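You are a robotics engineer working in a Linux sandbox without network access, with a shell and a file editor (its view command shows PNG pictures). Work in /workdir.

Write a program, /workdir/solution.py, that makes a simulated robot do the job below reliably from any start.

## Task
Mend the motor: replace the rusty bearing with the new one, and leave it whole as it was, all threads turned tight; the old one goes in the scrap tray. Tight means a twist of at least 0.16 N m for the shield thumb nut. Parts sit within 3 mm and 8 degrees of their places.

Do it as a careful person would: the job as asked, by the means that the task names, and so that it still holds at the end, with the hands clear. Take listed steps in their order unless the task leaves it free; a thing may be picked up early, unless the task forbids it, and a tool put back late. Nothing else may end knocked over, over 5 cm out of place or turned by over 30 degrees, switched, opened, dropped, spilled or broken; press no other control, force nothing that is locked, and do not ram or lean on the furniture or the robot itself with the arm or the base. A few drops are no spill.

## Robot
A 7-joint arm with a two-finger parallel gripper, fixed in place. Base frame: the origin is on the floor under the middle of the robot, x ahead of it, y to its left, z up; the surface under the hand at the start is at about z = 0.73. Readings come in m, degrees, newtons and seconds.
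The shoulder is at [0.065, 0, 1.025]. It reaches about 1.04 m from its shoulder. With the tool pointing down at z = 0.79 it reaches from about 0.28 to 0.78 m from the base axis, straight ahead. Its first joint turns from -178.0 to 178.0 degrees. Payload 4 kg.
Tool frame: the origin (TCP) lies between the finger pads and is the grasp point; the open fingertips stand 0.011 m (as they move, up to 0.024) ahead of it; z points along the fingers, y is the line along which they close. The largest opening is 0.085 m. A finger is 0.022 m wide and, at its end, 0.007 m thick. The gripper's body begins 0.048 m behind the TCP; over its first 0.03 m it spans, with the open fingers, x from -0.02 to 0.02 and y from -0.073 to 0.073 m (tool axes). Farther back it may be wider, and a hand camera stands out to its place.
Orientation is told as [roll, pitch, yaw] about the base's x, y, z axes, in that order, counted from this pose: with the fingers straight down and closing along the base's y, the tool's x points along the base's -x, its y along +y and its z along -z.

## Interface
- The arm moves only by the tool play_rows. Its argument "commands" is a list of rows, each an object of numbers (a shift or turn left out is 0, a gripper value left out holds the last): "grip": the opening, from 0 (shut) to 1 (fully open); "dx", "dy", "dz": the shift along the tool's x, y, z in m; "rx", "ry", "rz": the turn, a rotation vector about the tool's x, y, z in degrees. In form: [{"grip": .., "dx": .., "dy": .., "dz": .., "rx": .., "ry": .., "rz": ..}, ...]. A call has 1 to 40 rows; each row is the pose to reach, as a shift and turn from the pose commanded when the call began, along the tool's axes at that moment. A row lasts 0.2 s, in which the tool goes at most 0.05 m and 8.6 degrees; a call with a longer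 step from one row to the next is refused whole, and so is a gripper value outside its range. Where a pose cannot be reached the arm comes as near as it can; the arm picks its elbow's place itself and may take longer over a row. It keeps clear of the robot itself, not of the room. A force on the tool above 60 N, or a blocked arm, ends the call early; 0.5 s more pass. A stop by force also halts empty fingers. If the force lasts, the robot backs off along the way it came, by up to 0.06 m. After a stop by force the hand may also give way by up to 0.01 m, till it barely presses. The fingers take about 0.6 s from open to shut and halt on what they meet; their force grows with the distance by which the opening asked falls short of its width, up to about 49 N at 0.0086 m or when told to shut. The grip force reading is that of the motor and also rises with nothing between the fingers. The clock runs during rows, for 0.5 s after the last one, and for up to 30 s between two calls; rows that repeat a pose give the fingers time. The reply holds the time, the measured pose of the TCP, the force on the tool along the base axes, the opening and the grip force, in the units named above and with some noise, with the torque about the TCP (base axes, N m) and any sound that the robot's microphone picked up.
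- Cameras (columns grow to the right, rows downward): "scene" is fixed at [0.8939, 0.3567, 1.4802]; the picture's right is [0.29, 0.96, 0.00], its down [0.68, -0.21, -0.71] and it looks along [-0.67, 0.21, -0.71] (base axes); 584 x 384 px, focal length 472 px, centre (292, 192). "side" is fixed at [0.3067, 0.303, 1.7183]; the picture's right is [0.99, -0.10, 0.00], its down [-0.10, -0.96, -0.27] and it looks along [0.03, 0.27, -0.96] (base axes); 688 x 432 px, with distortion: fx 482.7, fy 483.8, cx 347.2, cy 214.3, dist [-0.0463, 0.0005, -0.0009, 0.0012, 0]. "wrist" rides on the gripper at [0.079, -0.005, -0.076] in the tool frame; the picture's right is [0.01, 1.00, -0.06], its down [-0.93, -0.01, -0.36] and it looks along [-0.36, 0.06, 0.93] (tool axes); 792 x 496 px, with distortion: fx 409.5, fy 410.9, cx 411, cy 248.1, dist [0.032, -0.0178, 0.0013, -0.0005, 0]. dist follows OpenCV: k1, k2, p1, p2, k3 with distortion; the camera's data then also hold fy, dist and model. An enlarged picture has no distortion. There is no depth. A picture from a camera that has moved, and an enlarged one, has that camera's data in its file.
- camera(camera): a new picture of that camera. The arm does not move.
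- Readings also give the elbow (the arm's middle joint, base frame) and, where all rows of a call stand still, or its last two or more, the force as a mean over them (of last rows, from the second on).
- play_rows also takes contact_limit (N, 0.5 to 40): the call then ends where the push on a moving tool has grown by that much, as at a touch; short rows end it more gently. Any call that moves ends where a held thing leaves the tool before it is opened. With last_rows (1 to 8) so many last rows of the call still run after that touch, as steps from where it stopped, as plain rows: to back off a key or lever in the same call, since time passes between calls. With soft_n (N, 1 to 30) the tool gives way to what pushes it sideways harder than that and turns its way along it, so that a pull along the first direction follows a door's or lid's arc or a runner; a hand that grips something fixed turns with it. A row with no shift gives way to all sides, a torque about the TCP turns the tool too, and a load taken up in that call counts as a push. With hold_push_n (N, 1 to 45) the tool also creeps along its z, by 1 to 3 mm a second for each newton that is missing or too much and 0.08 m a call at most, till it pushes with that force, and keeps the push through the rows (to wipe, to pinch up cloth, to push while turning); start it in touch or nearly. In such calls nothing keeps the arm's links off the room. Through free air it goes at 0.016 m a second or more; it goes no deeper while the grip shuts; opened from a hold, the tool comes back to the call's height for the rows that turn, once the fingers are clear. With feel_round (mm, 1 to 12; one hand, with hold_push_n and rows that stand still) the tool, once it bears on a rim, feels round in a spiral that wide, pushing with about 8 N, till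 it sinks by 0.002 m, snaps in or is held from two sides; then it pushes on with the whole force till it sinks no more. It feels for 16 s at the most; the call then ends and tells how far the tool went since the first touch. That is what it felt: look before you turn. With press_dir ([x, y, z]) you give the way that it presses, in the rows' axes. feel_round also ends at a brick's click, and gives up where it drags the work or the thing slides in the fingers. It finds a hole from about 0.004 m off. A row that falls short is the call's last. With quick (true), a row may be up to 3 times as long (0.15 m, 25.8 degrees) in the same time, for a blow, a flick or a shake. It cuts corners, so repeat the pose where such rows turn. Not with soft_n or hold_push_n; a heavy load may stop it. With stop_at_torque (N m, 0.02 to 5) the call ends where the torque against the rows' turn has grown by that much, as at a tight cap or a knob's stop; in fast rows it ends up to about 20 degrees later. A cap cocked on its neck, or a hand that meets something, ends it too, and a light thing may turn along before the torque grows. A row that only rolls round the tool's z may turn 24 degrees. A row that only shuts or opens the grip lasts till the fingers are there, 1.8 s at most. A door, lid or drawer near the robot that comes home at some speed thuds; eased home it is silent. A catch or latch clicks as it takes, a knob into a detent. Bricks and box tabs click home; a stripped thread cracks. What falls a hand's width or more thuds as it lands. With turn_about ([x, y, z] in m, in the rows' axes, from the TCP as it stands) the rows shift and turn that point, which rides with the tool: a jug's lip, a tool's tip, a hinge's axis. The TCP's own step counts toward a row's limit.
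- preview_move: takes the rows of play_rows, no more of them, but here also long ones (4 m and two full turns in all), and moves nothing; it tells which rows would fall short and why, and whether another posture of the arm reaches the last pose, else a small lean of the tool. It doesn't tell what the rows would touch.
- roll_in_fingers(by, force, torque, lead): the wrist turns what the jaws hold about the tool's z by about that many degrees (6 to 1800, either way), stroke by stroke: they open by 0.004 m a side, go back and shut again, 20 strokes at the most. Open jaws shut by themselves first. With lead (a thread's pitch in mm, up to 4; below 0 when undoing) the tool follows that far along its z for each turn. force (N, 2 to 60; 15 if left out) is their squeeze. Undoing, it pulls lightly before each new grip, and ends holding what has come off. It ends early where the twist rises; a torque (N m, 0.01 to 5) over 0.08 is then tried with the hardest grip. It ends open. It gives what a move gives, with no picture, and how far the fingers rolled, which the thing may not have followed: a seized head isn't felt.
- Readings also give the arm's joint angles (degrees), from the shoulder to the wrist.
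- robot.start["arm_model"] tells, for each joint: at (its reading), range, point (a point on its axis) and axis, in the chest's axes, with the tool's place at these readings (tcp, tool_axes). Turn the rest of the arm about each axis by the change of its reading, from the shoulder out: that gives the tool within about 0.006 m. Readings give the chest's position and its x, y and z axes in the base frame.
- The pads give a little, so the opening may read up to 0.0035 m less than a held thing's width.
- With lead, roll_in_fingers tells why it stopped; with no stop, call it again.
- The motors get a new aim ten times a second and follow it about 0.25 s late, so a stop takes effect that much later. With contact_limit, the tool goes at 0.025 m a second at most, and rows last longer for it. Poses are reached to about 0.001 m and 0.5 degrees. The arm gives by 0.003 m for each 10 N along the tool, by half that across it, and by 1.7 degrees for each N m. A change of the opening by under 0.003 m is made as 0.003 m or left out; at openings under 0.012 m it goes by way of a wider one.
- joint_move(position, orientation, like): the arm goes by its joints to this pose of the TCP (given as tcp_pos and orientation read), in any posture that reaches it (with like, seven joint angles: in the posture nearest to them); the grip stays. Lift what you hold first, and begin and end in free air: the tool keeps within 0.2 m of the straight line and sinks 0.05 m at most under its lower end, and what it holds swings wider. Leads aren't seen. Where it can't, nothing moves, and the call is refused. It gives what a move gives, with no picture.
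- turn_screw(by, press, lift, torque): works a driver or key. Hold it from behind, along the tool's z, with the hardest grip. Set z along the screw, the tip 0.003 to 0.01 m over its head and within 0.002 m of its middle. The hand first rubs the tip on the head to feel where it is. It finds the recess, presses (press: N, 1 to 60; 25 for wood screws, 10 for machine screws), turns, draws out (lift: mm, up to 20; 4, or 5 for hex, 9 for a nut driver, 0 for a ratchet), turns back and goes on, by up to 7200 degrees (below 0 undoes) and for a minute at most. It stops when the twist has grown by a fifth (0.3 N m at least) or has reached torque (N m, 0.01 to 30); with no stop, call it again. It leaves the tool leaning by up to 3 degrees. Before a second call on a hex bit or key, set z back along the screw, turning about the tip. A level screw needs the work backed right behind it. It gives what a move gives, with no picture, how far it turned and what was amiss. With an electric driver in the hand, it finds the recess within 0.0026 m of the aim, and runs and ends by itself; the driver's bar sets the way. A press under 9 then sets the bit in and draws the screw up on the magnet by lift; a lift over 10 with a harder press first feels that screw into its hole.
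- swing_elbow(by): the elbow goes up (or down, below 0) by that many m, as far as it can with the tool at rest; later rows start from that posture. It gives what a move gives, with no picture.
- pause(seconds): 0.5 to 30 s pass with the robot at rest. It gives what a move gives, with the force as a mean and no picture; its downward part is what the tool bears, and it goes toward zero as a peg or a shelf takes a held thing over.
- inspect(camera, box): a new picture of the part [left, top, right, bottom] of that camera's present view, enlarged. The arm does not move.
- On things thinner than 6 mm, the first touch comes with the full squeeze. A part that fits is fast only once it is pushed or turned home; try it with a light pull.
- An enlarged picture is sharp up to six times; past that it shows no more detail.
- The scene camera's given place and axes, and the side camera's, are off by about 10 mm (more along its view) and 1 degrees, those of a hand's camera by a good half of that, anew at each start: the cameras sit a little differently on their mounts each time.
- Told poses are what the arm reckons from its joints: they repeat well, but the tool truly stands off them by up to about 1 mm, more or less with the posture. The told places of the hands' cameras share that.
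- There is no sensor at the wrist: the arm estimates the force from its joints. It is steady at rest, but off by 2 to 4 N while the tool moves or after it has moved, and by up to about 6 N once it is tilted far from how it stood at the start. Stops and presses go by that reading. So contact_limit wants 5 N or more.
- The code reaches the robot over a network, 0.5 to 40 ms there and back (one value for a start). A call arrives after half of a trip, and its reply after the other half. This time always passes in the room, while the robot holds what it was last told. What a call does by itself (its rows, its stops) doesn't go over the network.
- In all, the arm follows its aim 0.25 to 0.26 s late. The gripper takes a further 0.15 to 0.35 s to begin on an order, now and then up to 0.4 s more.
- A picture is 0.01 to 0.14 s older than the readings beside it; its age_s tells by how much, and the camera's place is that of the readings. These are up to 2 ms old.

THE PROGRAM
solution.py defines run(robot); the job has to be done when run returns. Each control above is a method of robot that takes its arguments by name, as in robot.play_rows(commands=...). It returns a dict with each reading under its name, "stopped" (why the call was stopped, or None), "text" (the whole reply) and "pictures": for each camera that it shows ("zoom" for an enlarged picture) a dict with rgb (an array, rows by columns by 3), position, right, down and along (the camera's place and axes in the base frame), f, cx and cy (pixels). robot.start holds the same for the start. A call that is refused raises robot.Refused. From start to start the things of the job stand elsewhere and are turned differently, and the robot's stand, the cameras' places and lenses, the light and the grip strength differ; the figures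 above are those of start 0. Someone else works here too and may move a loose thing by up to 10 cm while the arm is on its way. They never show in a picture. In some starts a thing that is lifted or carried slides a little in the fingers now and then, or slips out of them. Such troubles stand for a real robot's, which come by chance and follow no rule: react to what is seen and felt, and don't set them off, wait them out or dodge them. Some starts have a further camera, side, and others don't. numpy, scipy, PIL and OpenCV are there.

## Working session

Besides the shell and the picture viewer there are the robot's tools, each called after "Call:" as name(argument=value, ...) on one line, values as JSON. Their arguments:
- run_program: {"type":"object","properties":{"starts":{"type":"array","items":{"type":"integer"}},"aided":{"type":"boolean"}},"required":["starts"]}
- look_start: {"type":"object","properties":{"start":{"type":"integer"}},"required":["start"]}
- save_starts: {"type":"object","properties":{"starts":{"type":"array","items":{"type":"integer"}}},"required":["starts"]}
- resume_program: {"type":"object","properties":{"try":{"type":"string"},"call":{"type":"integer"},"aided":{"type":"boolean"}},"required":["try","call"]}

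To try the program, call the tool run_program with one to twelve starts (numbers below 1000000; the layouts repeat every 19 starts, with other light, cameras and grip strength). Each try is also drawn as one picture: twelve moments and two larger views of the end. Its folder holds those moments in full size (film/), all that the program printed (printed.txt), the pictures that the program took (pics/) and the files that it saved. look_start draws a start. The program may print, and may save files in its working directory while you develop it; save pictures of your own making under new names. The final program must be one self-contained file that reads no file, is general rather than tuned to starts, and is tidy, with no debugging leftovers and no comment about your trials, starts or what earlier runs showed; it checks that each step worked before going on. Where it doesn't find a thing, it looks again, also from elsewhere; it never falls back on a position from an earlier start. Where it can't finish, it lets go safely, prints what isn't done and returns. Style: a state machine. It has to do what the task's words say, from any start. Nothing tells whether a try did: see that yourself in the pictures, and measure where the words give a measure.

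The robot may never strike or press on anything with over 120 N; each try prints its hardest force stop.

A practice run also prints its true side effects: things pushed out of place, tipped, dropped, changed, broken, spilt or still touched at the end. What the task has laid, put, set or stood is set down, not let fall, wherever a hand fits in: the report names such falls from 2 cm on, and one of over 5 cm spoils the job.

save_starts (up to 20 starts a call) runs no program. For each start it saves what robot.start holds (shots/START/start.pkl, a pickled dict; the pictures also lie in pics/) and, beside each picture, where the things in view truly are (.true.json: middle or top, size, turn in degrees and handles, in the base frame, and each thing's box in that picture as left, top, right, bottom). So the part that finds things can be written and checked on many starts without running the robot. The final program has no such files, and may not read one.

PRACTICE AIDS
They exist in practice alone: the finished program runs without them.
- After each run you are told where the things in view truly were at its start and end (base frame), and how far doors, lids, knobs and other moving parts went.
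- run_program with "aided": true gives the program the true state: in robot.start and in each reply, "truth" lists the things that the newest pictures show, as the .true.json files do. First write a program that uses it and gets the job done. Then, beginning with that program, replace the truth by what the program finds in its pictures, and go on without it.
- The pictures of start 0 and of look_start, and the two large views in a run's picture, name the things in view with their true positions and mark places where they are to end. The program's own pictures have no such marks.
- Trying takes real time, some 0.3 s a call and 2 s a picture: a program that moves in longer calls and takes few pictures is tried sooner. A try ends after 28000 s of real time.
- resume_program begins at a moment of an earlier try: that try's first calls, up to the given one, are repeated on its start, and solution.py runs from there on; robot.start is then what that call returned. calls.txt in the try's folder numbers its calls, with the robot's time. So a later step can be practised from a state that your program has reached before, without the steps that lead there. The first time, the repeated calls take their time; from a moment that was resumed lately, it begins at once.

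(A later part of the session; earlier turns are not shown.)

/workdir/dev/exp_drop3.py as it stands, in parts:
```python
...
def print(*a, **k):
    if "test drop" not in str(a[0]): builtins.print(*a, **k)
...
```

Call:
run_program(starts=[372,373,374,375,376,377,378,379,380,381,382,383])

```text
start 372: the program ran to its end; ended at 1378 s after 842 calls; force stops 0; side effects: none; picture: runs/071_start372/film.png
truly, at the start (base frame, m): new bearing middle [0.486, 0.473, 0.753], turned 10.0 degrees; motor end shield middle [0.323, 0.543, 0.814], turned 10.0 degrees; motor fan middle [0.321, 0.549, 0.84], turned 10.0 degrees; shield thumb nut middle [0.381, 0.553, 0.817], turned -142.0 degrees; shaft cap middle [0.323, 0.543, 0.869], turned 10.0 degrees; motor scrap top [0.6, 0.494, 0.752], turned 10.0 degrees; fan motor middle [0.323, 0.543, 0.81], turned 10.0 degrees; motor job board middle [0.324, 0.533, 0.743], turned 10.0 degrees; scrap tray middle [0.6, 0.494, 0.76], turned 10.0 degrees
truly, at the end (base frame, m): new bearing middle [0.323, 0.542, 0.813], turned 10.0 degrees; motor end shield middle [0.323, 0.542, 0.814], turned 10.0 degrees; motor fan middle [0.322, 0.549, 0.84], turned 10.0 degrees; shield thumb nut middle [0.264, 0.532, 0.817], turned -7.0 degrees; shield thumb nut middle [0.382, 0.553, 0.817], turned 82.0 degrees; shaft cap middle [0.323, 0.543, 0.869], turned 45.0 degrees; rusty bearing middle [0.602, 0.493, 0.757], turned 100.0 degrees; motor scrap top [0.601, 0.494, 0.752], turned 10.0 degrees; fan motor middle [0.323, 0.543, 0.81], turned 10.0 degrees; motor job board middle [0.324, 0.533, 0.743], turned 10.0 degrees; motor leaflet middle [0.2, 0.817, 0.87], turned 12.0 degrees; scrap tray middle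 [0.601, 0.494, 0.76], turned 10.0 degrees
The motor is mended.

start 373: the program ran to its end; ended at 1348 s after 850 calls; force stops 0; side effects: none; picture: runs/071_start373/film.png
truly, at the start (base frame, m): new bearing middle [0.428, 0.496, 0.751], turned 7.0 degrees; motor end shield middle [0.258, 0.576, 0.813], turned 7.0 degrees; motor fan middle [0.257, 0.582, 0.839], turned 7.0 degrees; shield thumb nut middle [0.198, 0.569, 0.817], turned -174.0 degrees; shield thumb nut middle [0.319, 0.583, 0.817], turned 59.0 degrees; shaft cap middle [0.258, 0.576, 0.87], turned 7.0 degrees; motor scrap top [0.562, 0.509, 0.75], turned -161.0 degrees
truly, at the end (base frame, m): new bearing middle [0.26, 0.574, 0.812], turned 20.0 degrees; motor end shield middle [0.261, 0.575, 0.813], turned 5.0 degrees; motor fan middle [0.26, 0.581, 0.839], turned 5.0 degrees; shield thumb nut middle [0.2, 0.569, 0.816], turned 177.0 degrees; shield thumb nut middle [0.321, 0.58, 0.816], turned 51.0 degrees; shaft cap middle [0.26, 0.574, 0.87], turned 32.0 degrees; rusty bearing middle [0.564, 0.509, 0.755], turned 96.0 degrees; motor scrap top [0.562, 0.509, 0.75], turned -161.0 degrees; fan motor middle [0.26, 0.574, 0.809], turned 5.0 degrees; motor job board middle [0.26, 0.566, 0.74], turned 7.0 degrees; motor leaflet middle [0.295, 0.913, 0.867], turned 5.0 degrees; scrap tray middle [0.562, 0.509, 0.756], turned -161.0 degrees
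PARK, fan: stopped in row 3: the held thing left the tool; the commanded pose is now the measured one
FETCH, new bearing: stopped in row 6: the held thing left the tool; the commanded pose is now the measured one
The motor is mended.

start 374: the program ran to its end; ended at 1189 s after 689 calls; force stops 0; side effects: none; picture: runs/071_start374/film.png
truly, at the start (base frame, m): new bearing middle [0.553, 0.295, 0.748], turned -15.0 degrees; motor end shield middle [0.428, 0.431, 0.813], turned -15.0 degrees; motor fan middle [0.43, 0.437, 0.841], turned -15.0 degrees; shield thumb nut middle [0.367, 0.447, 0.816], turned -15.0 degrees; shield thumb nut middle [0.49, 0.414, 0.817], turned 35.0 degrees; shaft cap middle [0.428, 0.431, 0.872], turned -15.0 degrees; motor scrap top [0.671, 0.265, 0.747], turned -15.0 degrees; fan motor middle [0.428, 0.431, 0.809], turned -15.0 degrees; motor job board middle [0.426, 0.421, 0.737], turned -15.0 degrees; scrap tray middle [0.671, 0.265, 0.754], turned -15.0 degrees
truly, at the end (base frame, m): new bearing middle [0.429, 0.431, 0.812], turned -15.0 degrees; motor end shield middle [0.429, 0.431, 0.813], turned -15.0 degrees; motor fan middle [0.431, 0.438, 0.841], turned -15.0 degrees; shield thumb nut middle [0.367, 0.447, 0.816], turned 127.0 degrees; shield thumb nut middle [0.49, 0.415, 0.816], turned 179.0 degrees; shaft cap middle [0.429, 0.431, 0.872], turned 90.0 degrees; rusty bearing middle [0.673, 0.264, 0.752], turned 75.0 degrees; motor scrap top [0.671, 0.265, 0.747], turned -15.0 degrees; fan motor middle [0.429, 0.431, 0.809], turned -15.0 degrees; motor job board middle [0.426, 0.421, 0.737], turned -15.0 degrees; motor leaflet middle [0.606, 0.722, 0.864], turned -22.0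 degrees; scrap tray middle [0.671, 0.265, 0.754], turned -15.0 degrees
The motor is mended.

start 375: the program ran to its end; ended at 1380 s after 825 calls; force stops 0; side effects: none; picture: runs/071_start375/film.png
truly, at the start (base frame, m): new bearing middle [0.323, 0.554, 0.736], turned 10.0 degrees; motor end shield middle [0.151, 0.619, 0.793], turned 10.0 degrees; motor fan middle [0.15, 0.625, 0.817], turned 10.0 degrees; shield thumb nut middle [0.096, 0.61, 0.798], turned 15.0 degrees; shield thumb nut middle [0.206, 0.629, 0.797], turned 10.0 degrees; shaft cap middle [0.151, 0.619, 0.845], turned 10.0 degrees; motor scrap top [0.442, 0.564, 0.736], turned -169.0 degrees; fan motor middle [0.151, 0.619, 0.789], turned 10.0 degrees; motor job board middle [0.152, 0.61, 0.726], turned 10.0 degrees
truly, at the end (base frame, m): new bearing middle [0.151, 0.619, 0.792], turned -50.0 degrees; motor end shield middle [0.151, 0.62, 0.793], turned 10.0 degrees; motor fan middle [0.15, 0.626, 0.817], turned 10.0 degrees; shield thumb nut middle [0.096, 0.61, 0.796], turned -90.0 degrees; shield thumb nut middle [0.206, 0.629, 0.796], turned -112.0 degrees; shaft cap middle [0.151, 0.619, 0.845], turned 0.0 degrees; rusty bearing middle [0.442, 0.565, 0.741], turned 101.0 degrees; motor scrap top [0.442, 0.565, 0.736], turned -169.0 degrees; fan motor middle [0.151, 0.619, 0.789], turned 10.0 degrees; motor job board middle [0.152, 0.61, 0.726], turned 10.0 degrees; motor leaflet middle [0.014, 0.869, 0.853], turned 12.0 degrees; scrap tray middle [0.442, 0.565, 0.743], turned -169.0 degrees
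The motor is mended.

start 376: the program ran to its end; ended at 1442 s after 905 calls; force stops 0; side effects: none; picture: runs/071_start376/film.png
truly, at the start (base frame, m): new bearing middle [0.52, 0.39, 0.754], turned 3.0 degrees; motor end shield middle [0.363, 0.476, 0.813], turned 3.0 degrees; motor fan middle [0.362, 0.482, 0.838], turned 3.0 degrees; shield thumb nut middle [0.421, 0.479, 0.816], turned 92.0 degrees; shaft cap middle [0.363, 0.476, 0.867], turned 3.0 degrees; motor scrap top [0.638, 0.397, 0.753], turned 3.0 degrees
truly, at the end (base frame, m): new bearing middle [0.363, 0.475, 0.812], turned 3.0 degrees; motor end shield middle [0.363, 0.475, 0.813], turned 3.0 degrees; motor fan middle [0.362, 0.482, 0.838], turned 3.0 degrees; shield thumb nut middle [0.305, 0.472, 0.816], turned 163.0 degrees; shield thumb nut middle [0.42, 0.478, 0.816], turned -159.0 degrees; shaft cap middle [0.363, 0.475, 0.867], turned 47.0 degrees; rusty bearing middle [0.641, 0.397, 0.758], turned 104.0 degrees; motor scrap top [0.639, 0.397, 0.753], turned 3.0 degrees; fan motor middle [0.363, 0.475, 0.809], turned 3.0 degrees; motor job board middle [0.363, 0.466, 0.743], turned 3.0 degrees; motor leaflet middle [0.387, 0.762, 0.87], turned 2.0 degrees; scrap tray middle [0.639, 0.397, 0.76], turned 3.0 degrees
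FETCH, shield: stopped in row 4: the held thing left the tool; the commanded pose is now the measured one
FETCH, first nut: stopped in row 6: the held thing left the tool; the commanded pose is now the measured one
The motor is mended.

start 377: the program ran to its end; ended at 1281 s after 734 calls; force stops 0; side effects: none; picture: runs/071_start377/film.png
truly, at the start (base frame, m): new bearing middle [0.461, 0.351, 0.75], turned -4.0 degrees; motor end shield middle [0.312, 0.455, 0.812], turned -4.0 degrees; motor fan middle [0.312, 0.461, 0.838], turned -4.0 degrees; shield thumb nut middle [0.373, 0.45, 0.815], turned -4.0 degrees; shaft cap middle [0.312, 0.455, 0.869], turned -4.0 degrees; motor scrap top [0.583, 0.342, 0.748], turned 176.0 degrees; fan motor middle [0.312, 0.455, 0.808], turned -4.0 degrees; motor job board middle [0.311, 0.445, 0.739], turned -4.0 degrees; scrap tray middle [0.583, 0.342, 0.755], turned 176.0 degrees; motor leaflet middle [0.315, 0.747, 0.865], turned -3.0 degrees
truly, at the end (base frame, m): new bearing middle [0.313, 0.455, 0.811], turned -3.0 degrees; motor end shield middle [0.313, 0.455, 0.812], turned -4.0 degrees; motor fan middle [0.313, 0.462, 0.838], turned -3.0 degrees; shield thumb nut middle [0.252, 0.459, 0.815], turned 4.0 degrees; shield thumb nut middle [0.374, 0.45, 0.815], turned 62.0 degrees; shaft cap middle [0.313, 0.455, 0.869], turned 100.0 degrees; rusty bearing middle [0.587, 0.342, 0.753], turned 86.0 degrees; motor scrap top [0.584, 0.342, 0.748], turned 176.0 degrees; fan motor middle [0.313, 0.455, 0.808], turned -4.0 degrees; motor job board middle [0.312, 0.445, 0.739], turned -4.0 degrees; motor leaflet middle [0.315, 0.747, 0.865], turned -3.0 degrees; scrap tray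 middle [0.584, 0.342, 0.755], turned 176.0 degrees
The motor is mended.

start 378: the program ran to its end; ended at 1239 s after 752 calls; force stops 0; side effects: none; picture: runs/071_start378/film.png
truly, at the start (base frame, m): new bearing middle [0.492, 0.391, 0.749], turned 4.0 degrees; motor end shield middle [0.332, 0.478, 0.812], turned 4.0 degrees; motor fan middle [0.331, 0.485, 0.839], turned 4.0 degrees; shield thumb nut middle [0.27, 0.474, 0.815], turned 4.0 degrees; shield thumb nut middle [0.393, 0.483, 0.816], turned -52.0 degrees; shaft cap middle [0.332, 0.478, 0.869], turned 4.0 degrees; motor scrap top [0.611, 0.4, 0.748], turned 4.0 degrees; fan motor middle [0.332, 0.478, 0.808], turned 4.0 degrees; motor job board middle [0.332, 0.469, 0.738], turned 4.0 degrees
truly, at the end (base frame, m): new bearing middle [0.332, 0.479, 0.811], turned 4.0 degrees; motor end shield middle [0.332, 0.479, 0.812], turned 4.0 degrees; motor fan middle [0.332, 0.486, 0.839], turned 4.0 degrees; shield thumb nut middle [0.27, 0.474, 0.815], turned -32.0 degrees; shield thumb nut middle [0.394, 0.483, 0.815], turned -66.0 degrees; shaft cap middle [0.332, 0.479, 0.869], turned 119.0 degrees; rusty bearing middle [0.612, 0.4, 0.753], turned 95.0 degrees; motor scrap top [0.611, 0.4, 0.748], turned 4.0 degrees; fan motor middle [0.332, 0.479, 0.808], turned 4.0 degrees; motor job board middle [0.332, 0.469, 0.738], turned 4.0 degrees; scrap tray middle [0.611, 0.4, 0.756], turned 4.0 degrees; motor leaflet middle [0.428, 0.823, 0.865], turned 4.0 degrees
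The motor is mended.

start 379: the program ran to its end; ended at 1411 s after 883 calls; force stops 0; side effects: none; picture: runs/071_start379/film.png
truly, at the start (base frame, m): new bearing middle [0.286, -0.502, 0.739], turned -97.0 degrees; motor end shield middle [0.398, -0.359, 0.796], turned -97.0 degrees; motor fan middle [0.404, -0.36, 0.82], turned -97.0 degrees; shield thumb nut middle [0.392, -0.414, 0.798], turned -97.0 degrees; shaft cap middle [0.398, -0.359, 0.848], turned -97.0 degrees; motor scrap top [0.272, -0.622, 0.738], turned -97.0 degrees; fan motor middle [0.398, -0.359, 0.792], turned -97.0 degrees; motor job board middle [0.389, -0.358, 0.729], turned -97.0 degrees; motor leaflet middle [0.696, -0.443, 0.856], turned -102.0 degrees; scrap tray middle [0.272, -0.622, 0.744], turned -97.0 degrees
truly, at the end (base frame, m): new bearing middle [0.4, -0.358, 0.795], turned -97.0 degrees; motor end shield middle [0.4, -0.358, 0.796], turned -96.0 degrees; motor fan middle [0.405, -0.359, 0.82], turned -96.0 degrees; shield thumb nut middle [0.406, -0.303, 0.798], turned -79.0 degrees; shield thumb nut middle [0.393, -0.413, 0.798], turned -102.0 degrees; shaft cap middle [0.4, -0.358, 0.848], turned -58.0 degrees; rusty bearing middle [0.273, -0.625, 0.743], turned -13.0 degrees; motor scrap top [0.273, -0.623, 0.738], turned -97.0 degrees; fan motor middle [0.4, -0.358, 0.792], turned -96.0 degrees; motor job board middle [0.39, -0.358, 0.729], turned -97.0 degrees; motor leaflet middle [0.696, -0.443, 0.856], turned -102.0 degrees; scrap tray middle [0.273, -0.623, 0.744], turned -97.0 degrees
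SECURE, new bearing: stopped in row 2: the held thing left the tool; the commanded pose is now the measured one
MOUNT, first nut: it has slid in the fingers
The motor is mended.

start 380: the program ran to its end; ended at 1328 s after 795 calls; force stops 0; side effects: none; picture: runs/071_start380/film.png
truly, at the start (base frame, m): new bearing middle [0.418, 0.512, 0.747], turned 9.0 degrees; motor end shield middle [0.254, 0.585, 0.806], turned 9.0 degrees; motor fan middle [0.253, 0.592, 0.831], turned 9.0 degrees; shield thumb nut middle [0.311, 0.595, 0.809], turned -115.0 degrees; shaft cap middle [0.254, 0.585, 0.859], turned 9.0 degrees; motor scrap top [0.533, 0.531, 0.746], turned 9.0 degrees
truly, at the end (base frame, m): new bearing middle [0.254, 0.586, 0.805], turned 10.0 degrees; motor end shield middle [0.253, 0.585, 0.806], turned 9.0 degrees; motor fan middle [0.253, 0.592, 0.831], turned 10.0 degrees; shield thumb nut middle [0.197, 0.576, 0.808], turned -161.0 degrees; shield thumb nut middle [0.311, 0.594, 0.808], turned -32.0 degrees; shaft cap middle [0.254, 0.585, 0.859], turned 37.0 degrees; rusty bearing middle [0.534, 0.531, 0.751], turned 85.0 degrees; motor scrap top [0.533, 0.531, 0.746], turned 9.0 degrees; fan motor middle [0.254, 0.585, 0.802], turned 9.0 degrees; motor job board middle [0.256, 0.576, 0.736], turned 9.0 degrees; scrap tray middle [0.533, 0.531, 0.752], turned 9.0 degrees; motor leaflet middle [0.227, 0.923, 0.863], turned -2.0 degrees
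The motor is mended.

start 381: the program ran to its end; ended at 1271 s after 723 calls; force stops 0; side effects: none; picture: runs/071_start381/film.png
truly, at the start (base frame, m): new bearing middle [0.235, 0.486, 0.745], turned 57.0 degrees; motor end shield middle [0.084, 0.636, 0.819], turned 15.0 degrees; motor fan middle [0.082, 0.643, 0.846], turned 15.0 degrees; shaft cap middle [0.084, 0.636, 0.876], turned 15.0 degrees; motor scrap top [0.368, 0.616, 0.755], turned 15.0 degrees; fan motor middle [0.084, 0.636, 0.815], turned 15.0 degrees; motor job board middle [0.086, 0.627, 0.746], turned 15.0 degrees
truly, at the end (base frame, m): new bearing middle [0.085, 0.634, 0.818], turned 147.0 degrees; motor end shield middle [0.086, 0.633, 0.819], turned 15.0 degrees; motor fan middle [0.083, 0.641, 0.846], turned 15.0 degrees; shield thumb nut middle [0.026, 0.618, 0.822], turned 153.0 degrees; shaft cap middle [0.085, 0.634, 0.876], turned -132.0 degrees; rusty bearing middle [0.37, 0.616, 0.76], turned 105.0 degrees; motor scrap top [0.368, 0.616, 0.755], turned 15.0 degrees; fan motor middle [0.085, 0.634, 0.815], turned 15.0 degrees; motor job board middle [0.086, 0.627, 0.746], turned 15.0 degrees; motor leaflet middle [0.111, 0.932, 0.873], turned 21.0 degrees; scrap tray middle [0.368, 0.616, 0.762], turned 15.0 degrees
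The motor is mended.

start 382: the program ran to its end; ended at 1298 s after 737 calls; force stops 0; side effects: none; picture: runs/071_start382/film.png
truly, at the start (base frame, m): new bearing middle [0.584, 0.349, 0.745], turned -8.0 degrees; motor end shield middle [0.451, 0.468, 0.807], turned -8.0 degrees; motor fan middle [0.452, 0.475, 0.833], turned -8.0 degrees; shield thumb nut middle [0.511, 0.46, 0.81], turned -8.0 degrees; shaft cap middle [0.451, 0.468, 0.863], turned -8.0 degrees; motor scrap top [0.699, 0.332, 0.744], turned -8.0 degrees; scrap tray middle [0.699, 0.332, 0.751], turned -8.0 degrees
truly, at the end (base frame, m): new bearing middle [0.451, 0.468, 0.806], turned -8.0 degrees; motor end shield middle [0.451, 0.468, 0.807], turned -8.0 degrees; motor fan middle [0.452, 0.475, 0.833], turned -8.0 degrees; shield thumb nut middle [0.391, 0.477, 0.81], turned -65.0 degrees; shield thumb nut middle [0.511, 0.459, 0.81], turned -158.0 degrees; shaft cap middle [0.451, 0.468, 0.863], turned 25.0 degrees; rusty bearing middle [0.7, 0.332, 0.749], turned 82.0 degrees; motor scrap top [0.699, 0.332, 0.744], turned -8.0 degrees; fan motor middle [0.451, 0.468, 0.803], turned -8.0 degrees; motor job board middle [0.45, 0.459, 0.734], turned -8.0 degrees; motor leaflet middle [0.425, 0.763, 0.861], turned -13.0 degrees; scrap tray middle [0.699, 0.332, 0.751], turned -8.0 degrees
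The motor is mended.

start 383: the program ran to its end; ended at 1282 s after 771 calls; force stops 0; side effects: none; picture: runs/071_start383/film.png
truly, at the start (base frame, m): new bearing middle [0.532, 0.345, 0.755], turned -3.0 degrees; motor end shield middle [0.378, 0.449, 0.818], turned -3.0 degrees; motor fan middle [0.378, 0.456, 0.845], turned -3.0 degrees; shield thumb nut middle [0.316, 0.452, 0.822], turned 143.0 degrees; shaft cap middle [0.378, 0.449, 0.876], turned -3.0 degrees; motor scrap top [0.657, 0.346, 0.754], turned -177.0 degrees; blue shirt middle [-0.095, 0.654, 0.786], its own corners (two of the hem, then the upper outer ends) [[-0.001, 0.658, 0.746], [-0.106, 0.636, 0.744], [-0.008, 0.779, 0.754], [-0.029, 0.591, 0.744]], the middle of its top edge [-0.204, 0.692, 0.747], 12% lying open
truly, at the end (base frame, m): new bearing middle [0.378, 0.448, 0.817], turned -6.0 degrees; motor end shield middle [0.379, 0.448, 0.818], turned -3.0 degrees; motor fan middle [0.379, 0.455, 0.845], turned -3.0 degrees; shield thumb nut middle [0.316, 0.452, 0.821], turned 153.0 degrees; shaft cap middle [0.378, 0.448, 0.876], turned 30.0 degrees; rusty bearing middle [0.658, 0.346, 0.759], turned 94.0 degrees; motor scrap top [0.657, 0.346, 0.754], turned -177.0 degrees; fan motor middle [0.378, 0.448, 0.814], turned -3.0 degrees; motor job board middle [0.377, 0.439, 0.744], turned -3.0 degrees; motor leaflet middle [0.364, 0.716, 0.871], turned -1.0 degrees; scrap tray middle [0.657, 0.346, 0.761], turned -177.0 degrees
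The motor is mended.
```

```bash
cd /workdir && python3 - <<'E'
import glob,cv2,numpy as np
rows=[]
for s in (381,383):
    fs=sorted(glob.glob(f'runs/071_start{s}/pics/*.png'),key=lambda f:int(f.split('/')[-1].split('_')[0]))
    print(fs[-3:], sorted(glob.glob(f'runs/071_start{s}/film/*'))[-3:])
    rows.append(np.hstack([cv2.resize(cv2.imread(f),(792,496)) for f in fs[-2:]]))
cv2.imwrite('/tmp/m.png',np.vstack(rows))
E
cmp solution.py dev/solution_final4.py && echo same
```

```text
['runs/071_start381/pics/758_zoom.png', 'runs/071_start381/pics/777_wrist.png', 'runs/071_start381/pics/780_wrist.png'] ['runs/071_start381/film/09_887s.png', 'runs/071_start381/film/10_1105s.png', 'runs/071_start381/film/11_1271s.png']
['runs/071_start383/pics/826_wrist.png', 'runs/071_start383/pics/829_wrist.png', 'runs/071_start383/pics/830_zoom.png'] ['runs/071_start383/film/09_906s.png', 'runs/071_start383/film/10_1131s.png', 'runs/071_start383/film/11_1282s.png']
same
```

View /tmp/m.png

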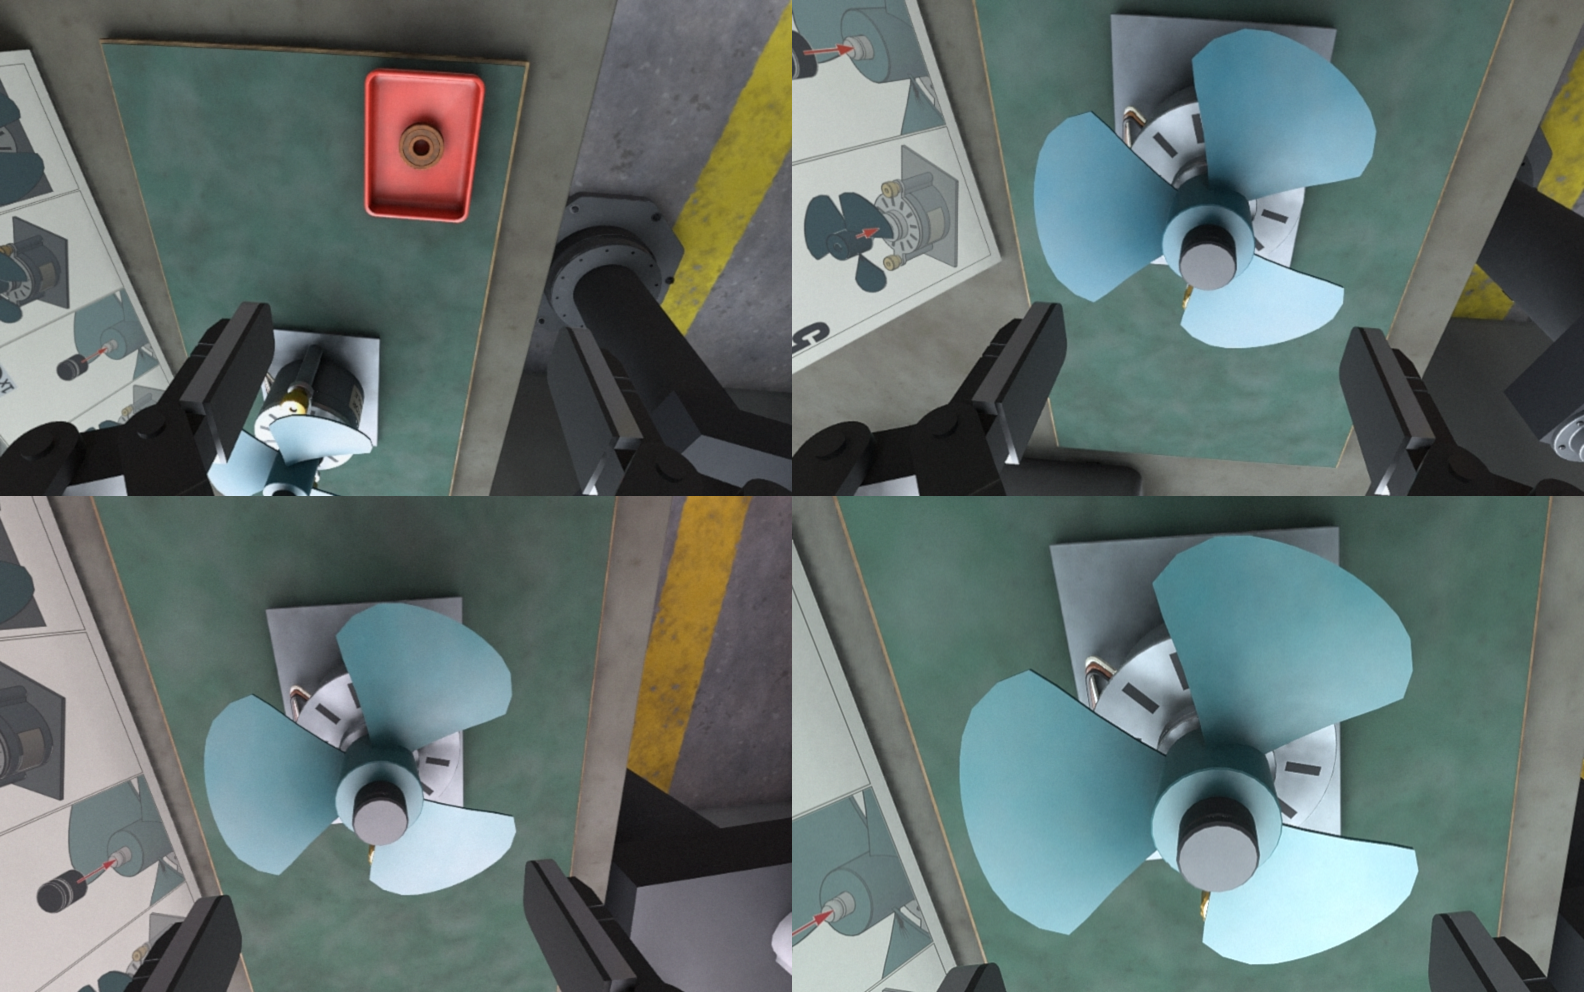

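View /workdir/runs/071_start381/film.png

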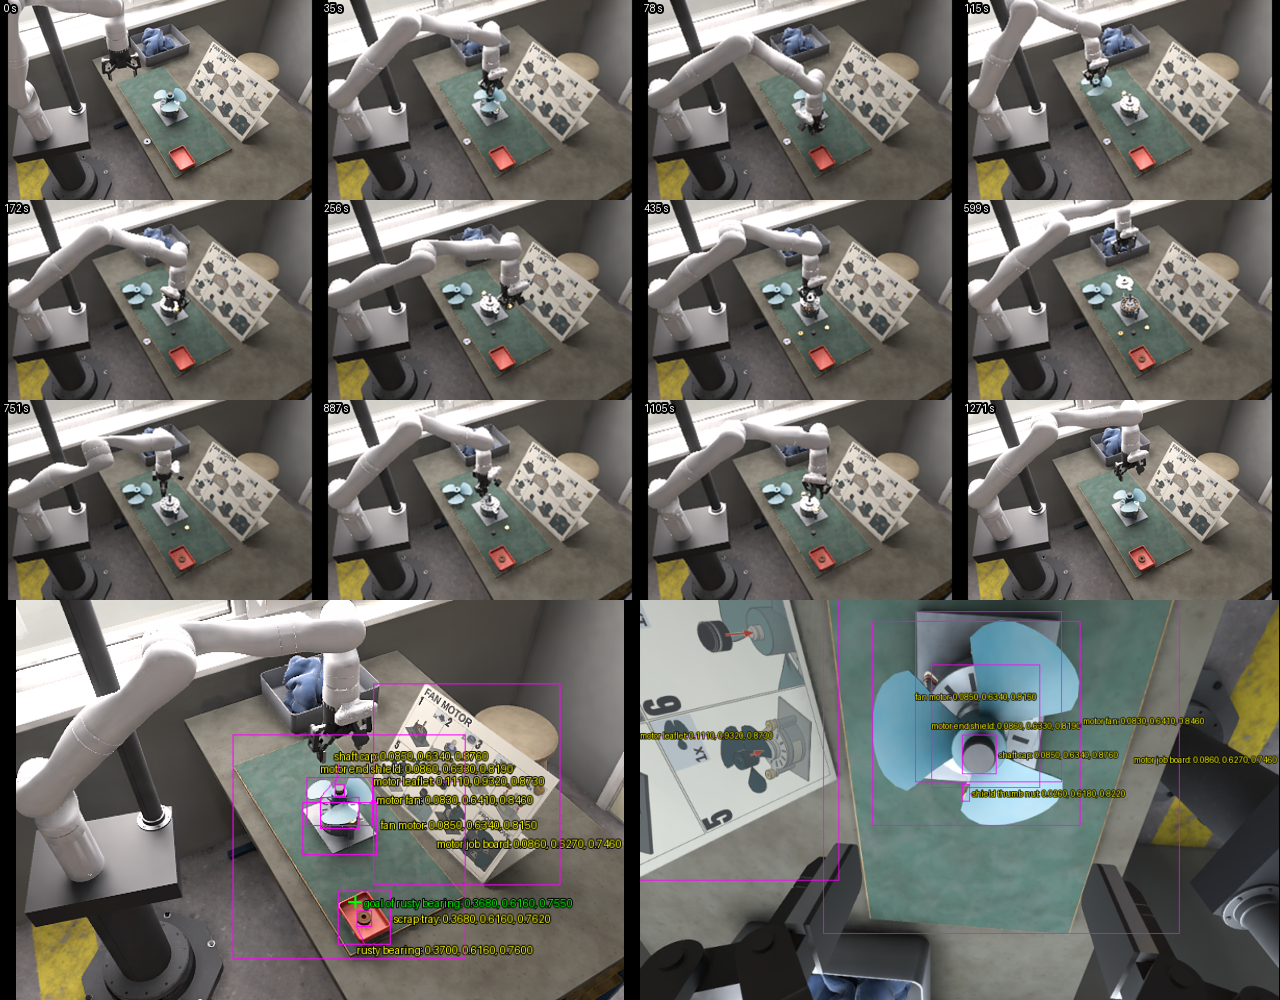

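View /workdir/runs/071_start383/film.png

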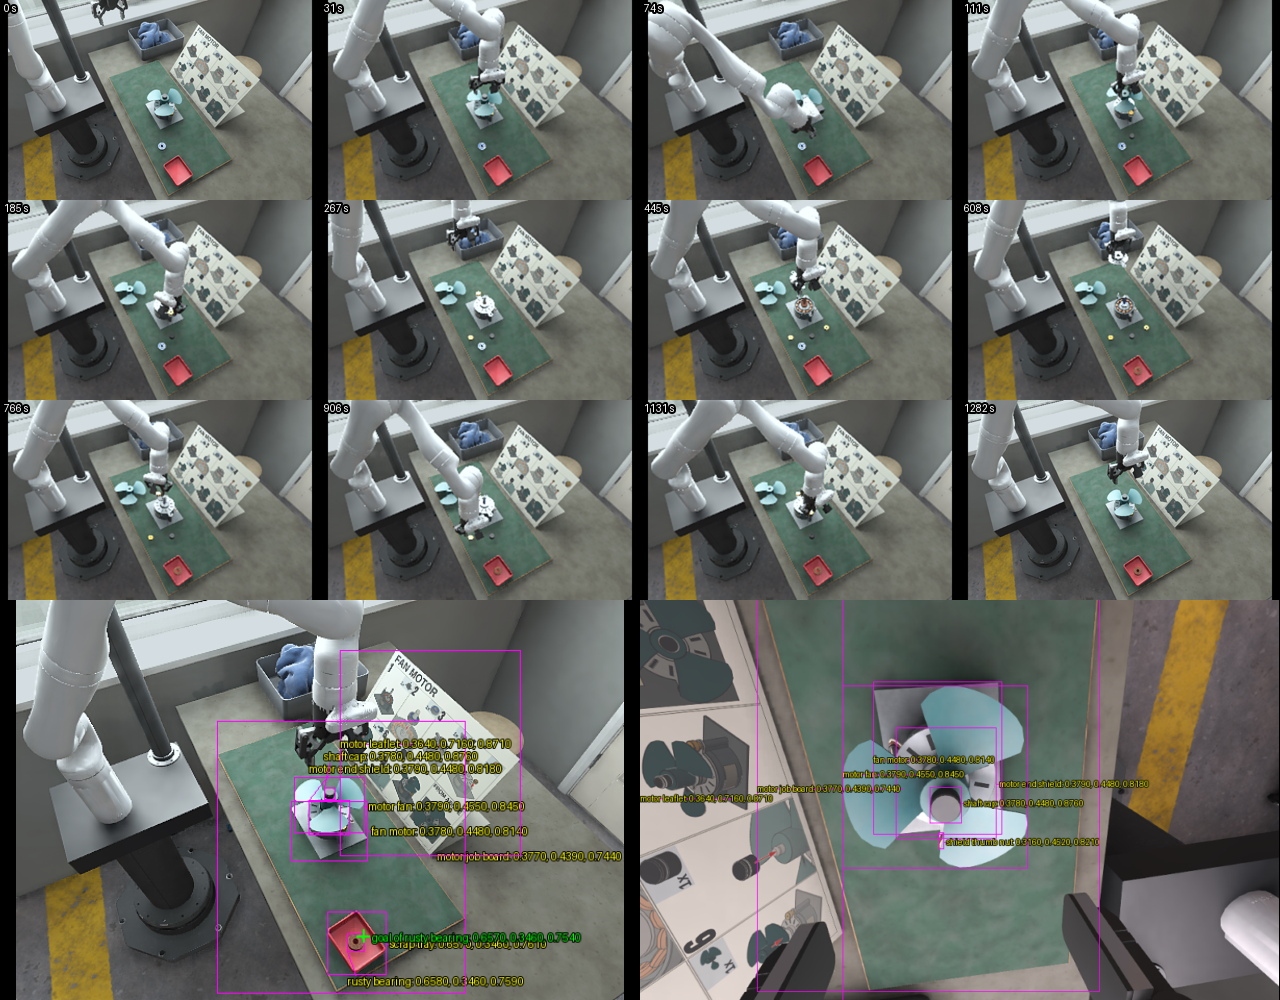

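View /workdir/runs/071_start383/pics/826_wrist.png

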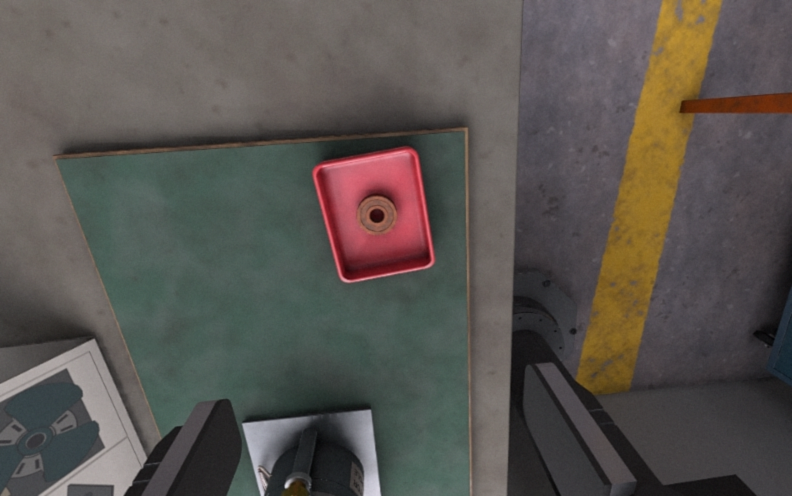

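```bash
cd /workdir && cmp solution.py dev/solution_final4.py && python3 -m py_compile solution.py && echo "same as tested" && grep -cE "pickle|open\(|truth|traceback|/workdir" solution.py; grep -n "print(" solution.py; tail -3 solution.py
```

```text
same as tested
0
787:                print(f"{state.name}, {self.part.name if self.part else 'motor'}: {trouble}")
1072:        print("The motor is mended.")
1113:        print("Not done:", "; ".join(undone) or "the last check")

def run(robot):
    Repair(robot).run()
```

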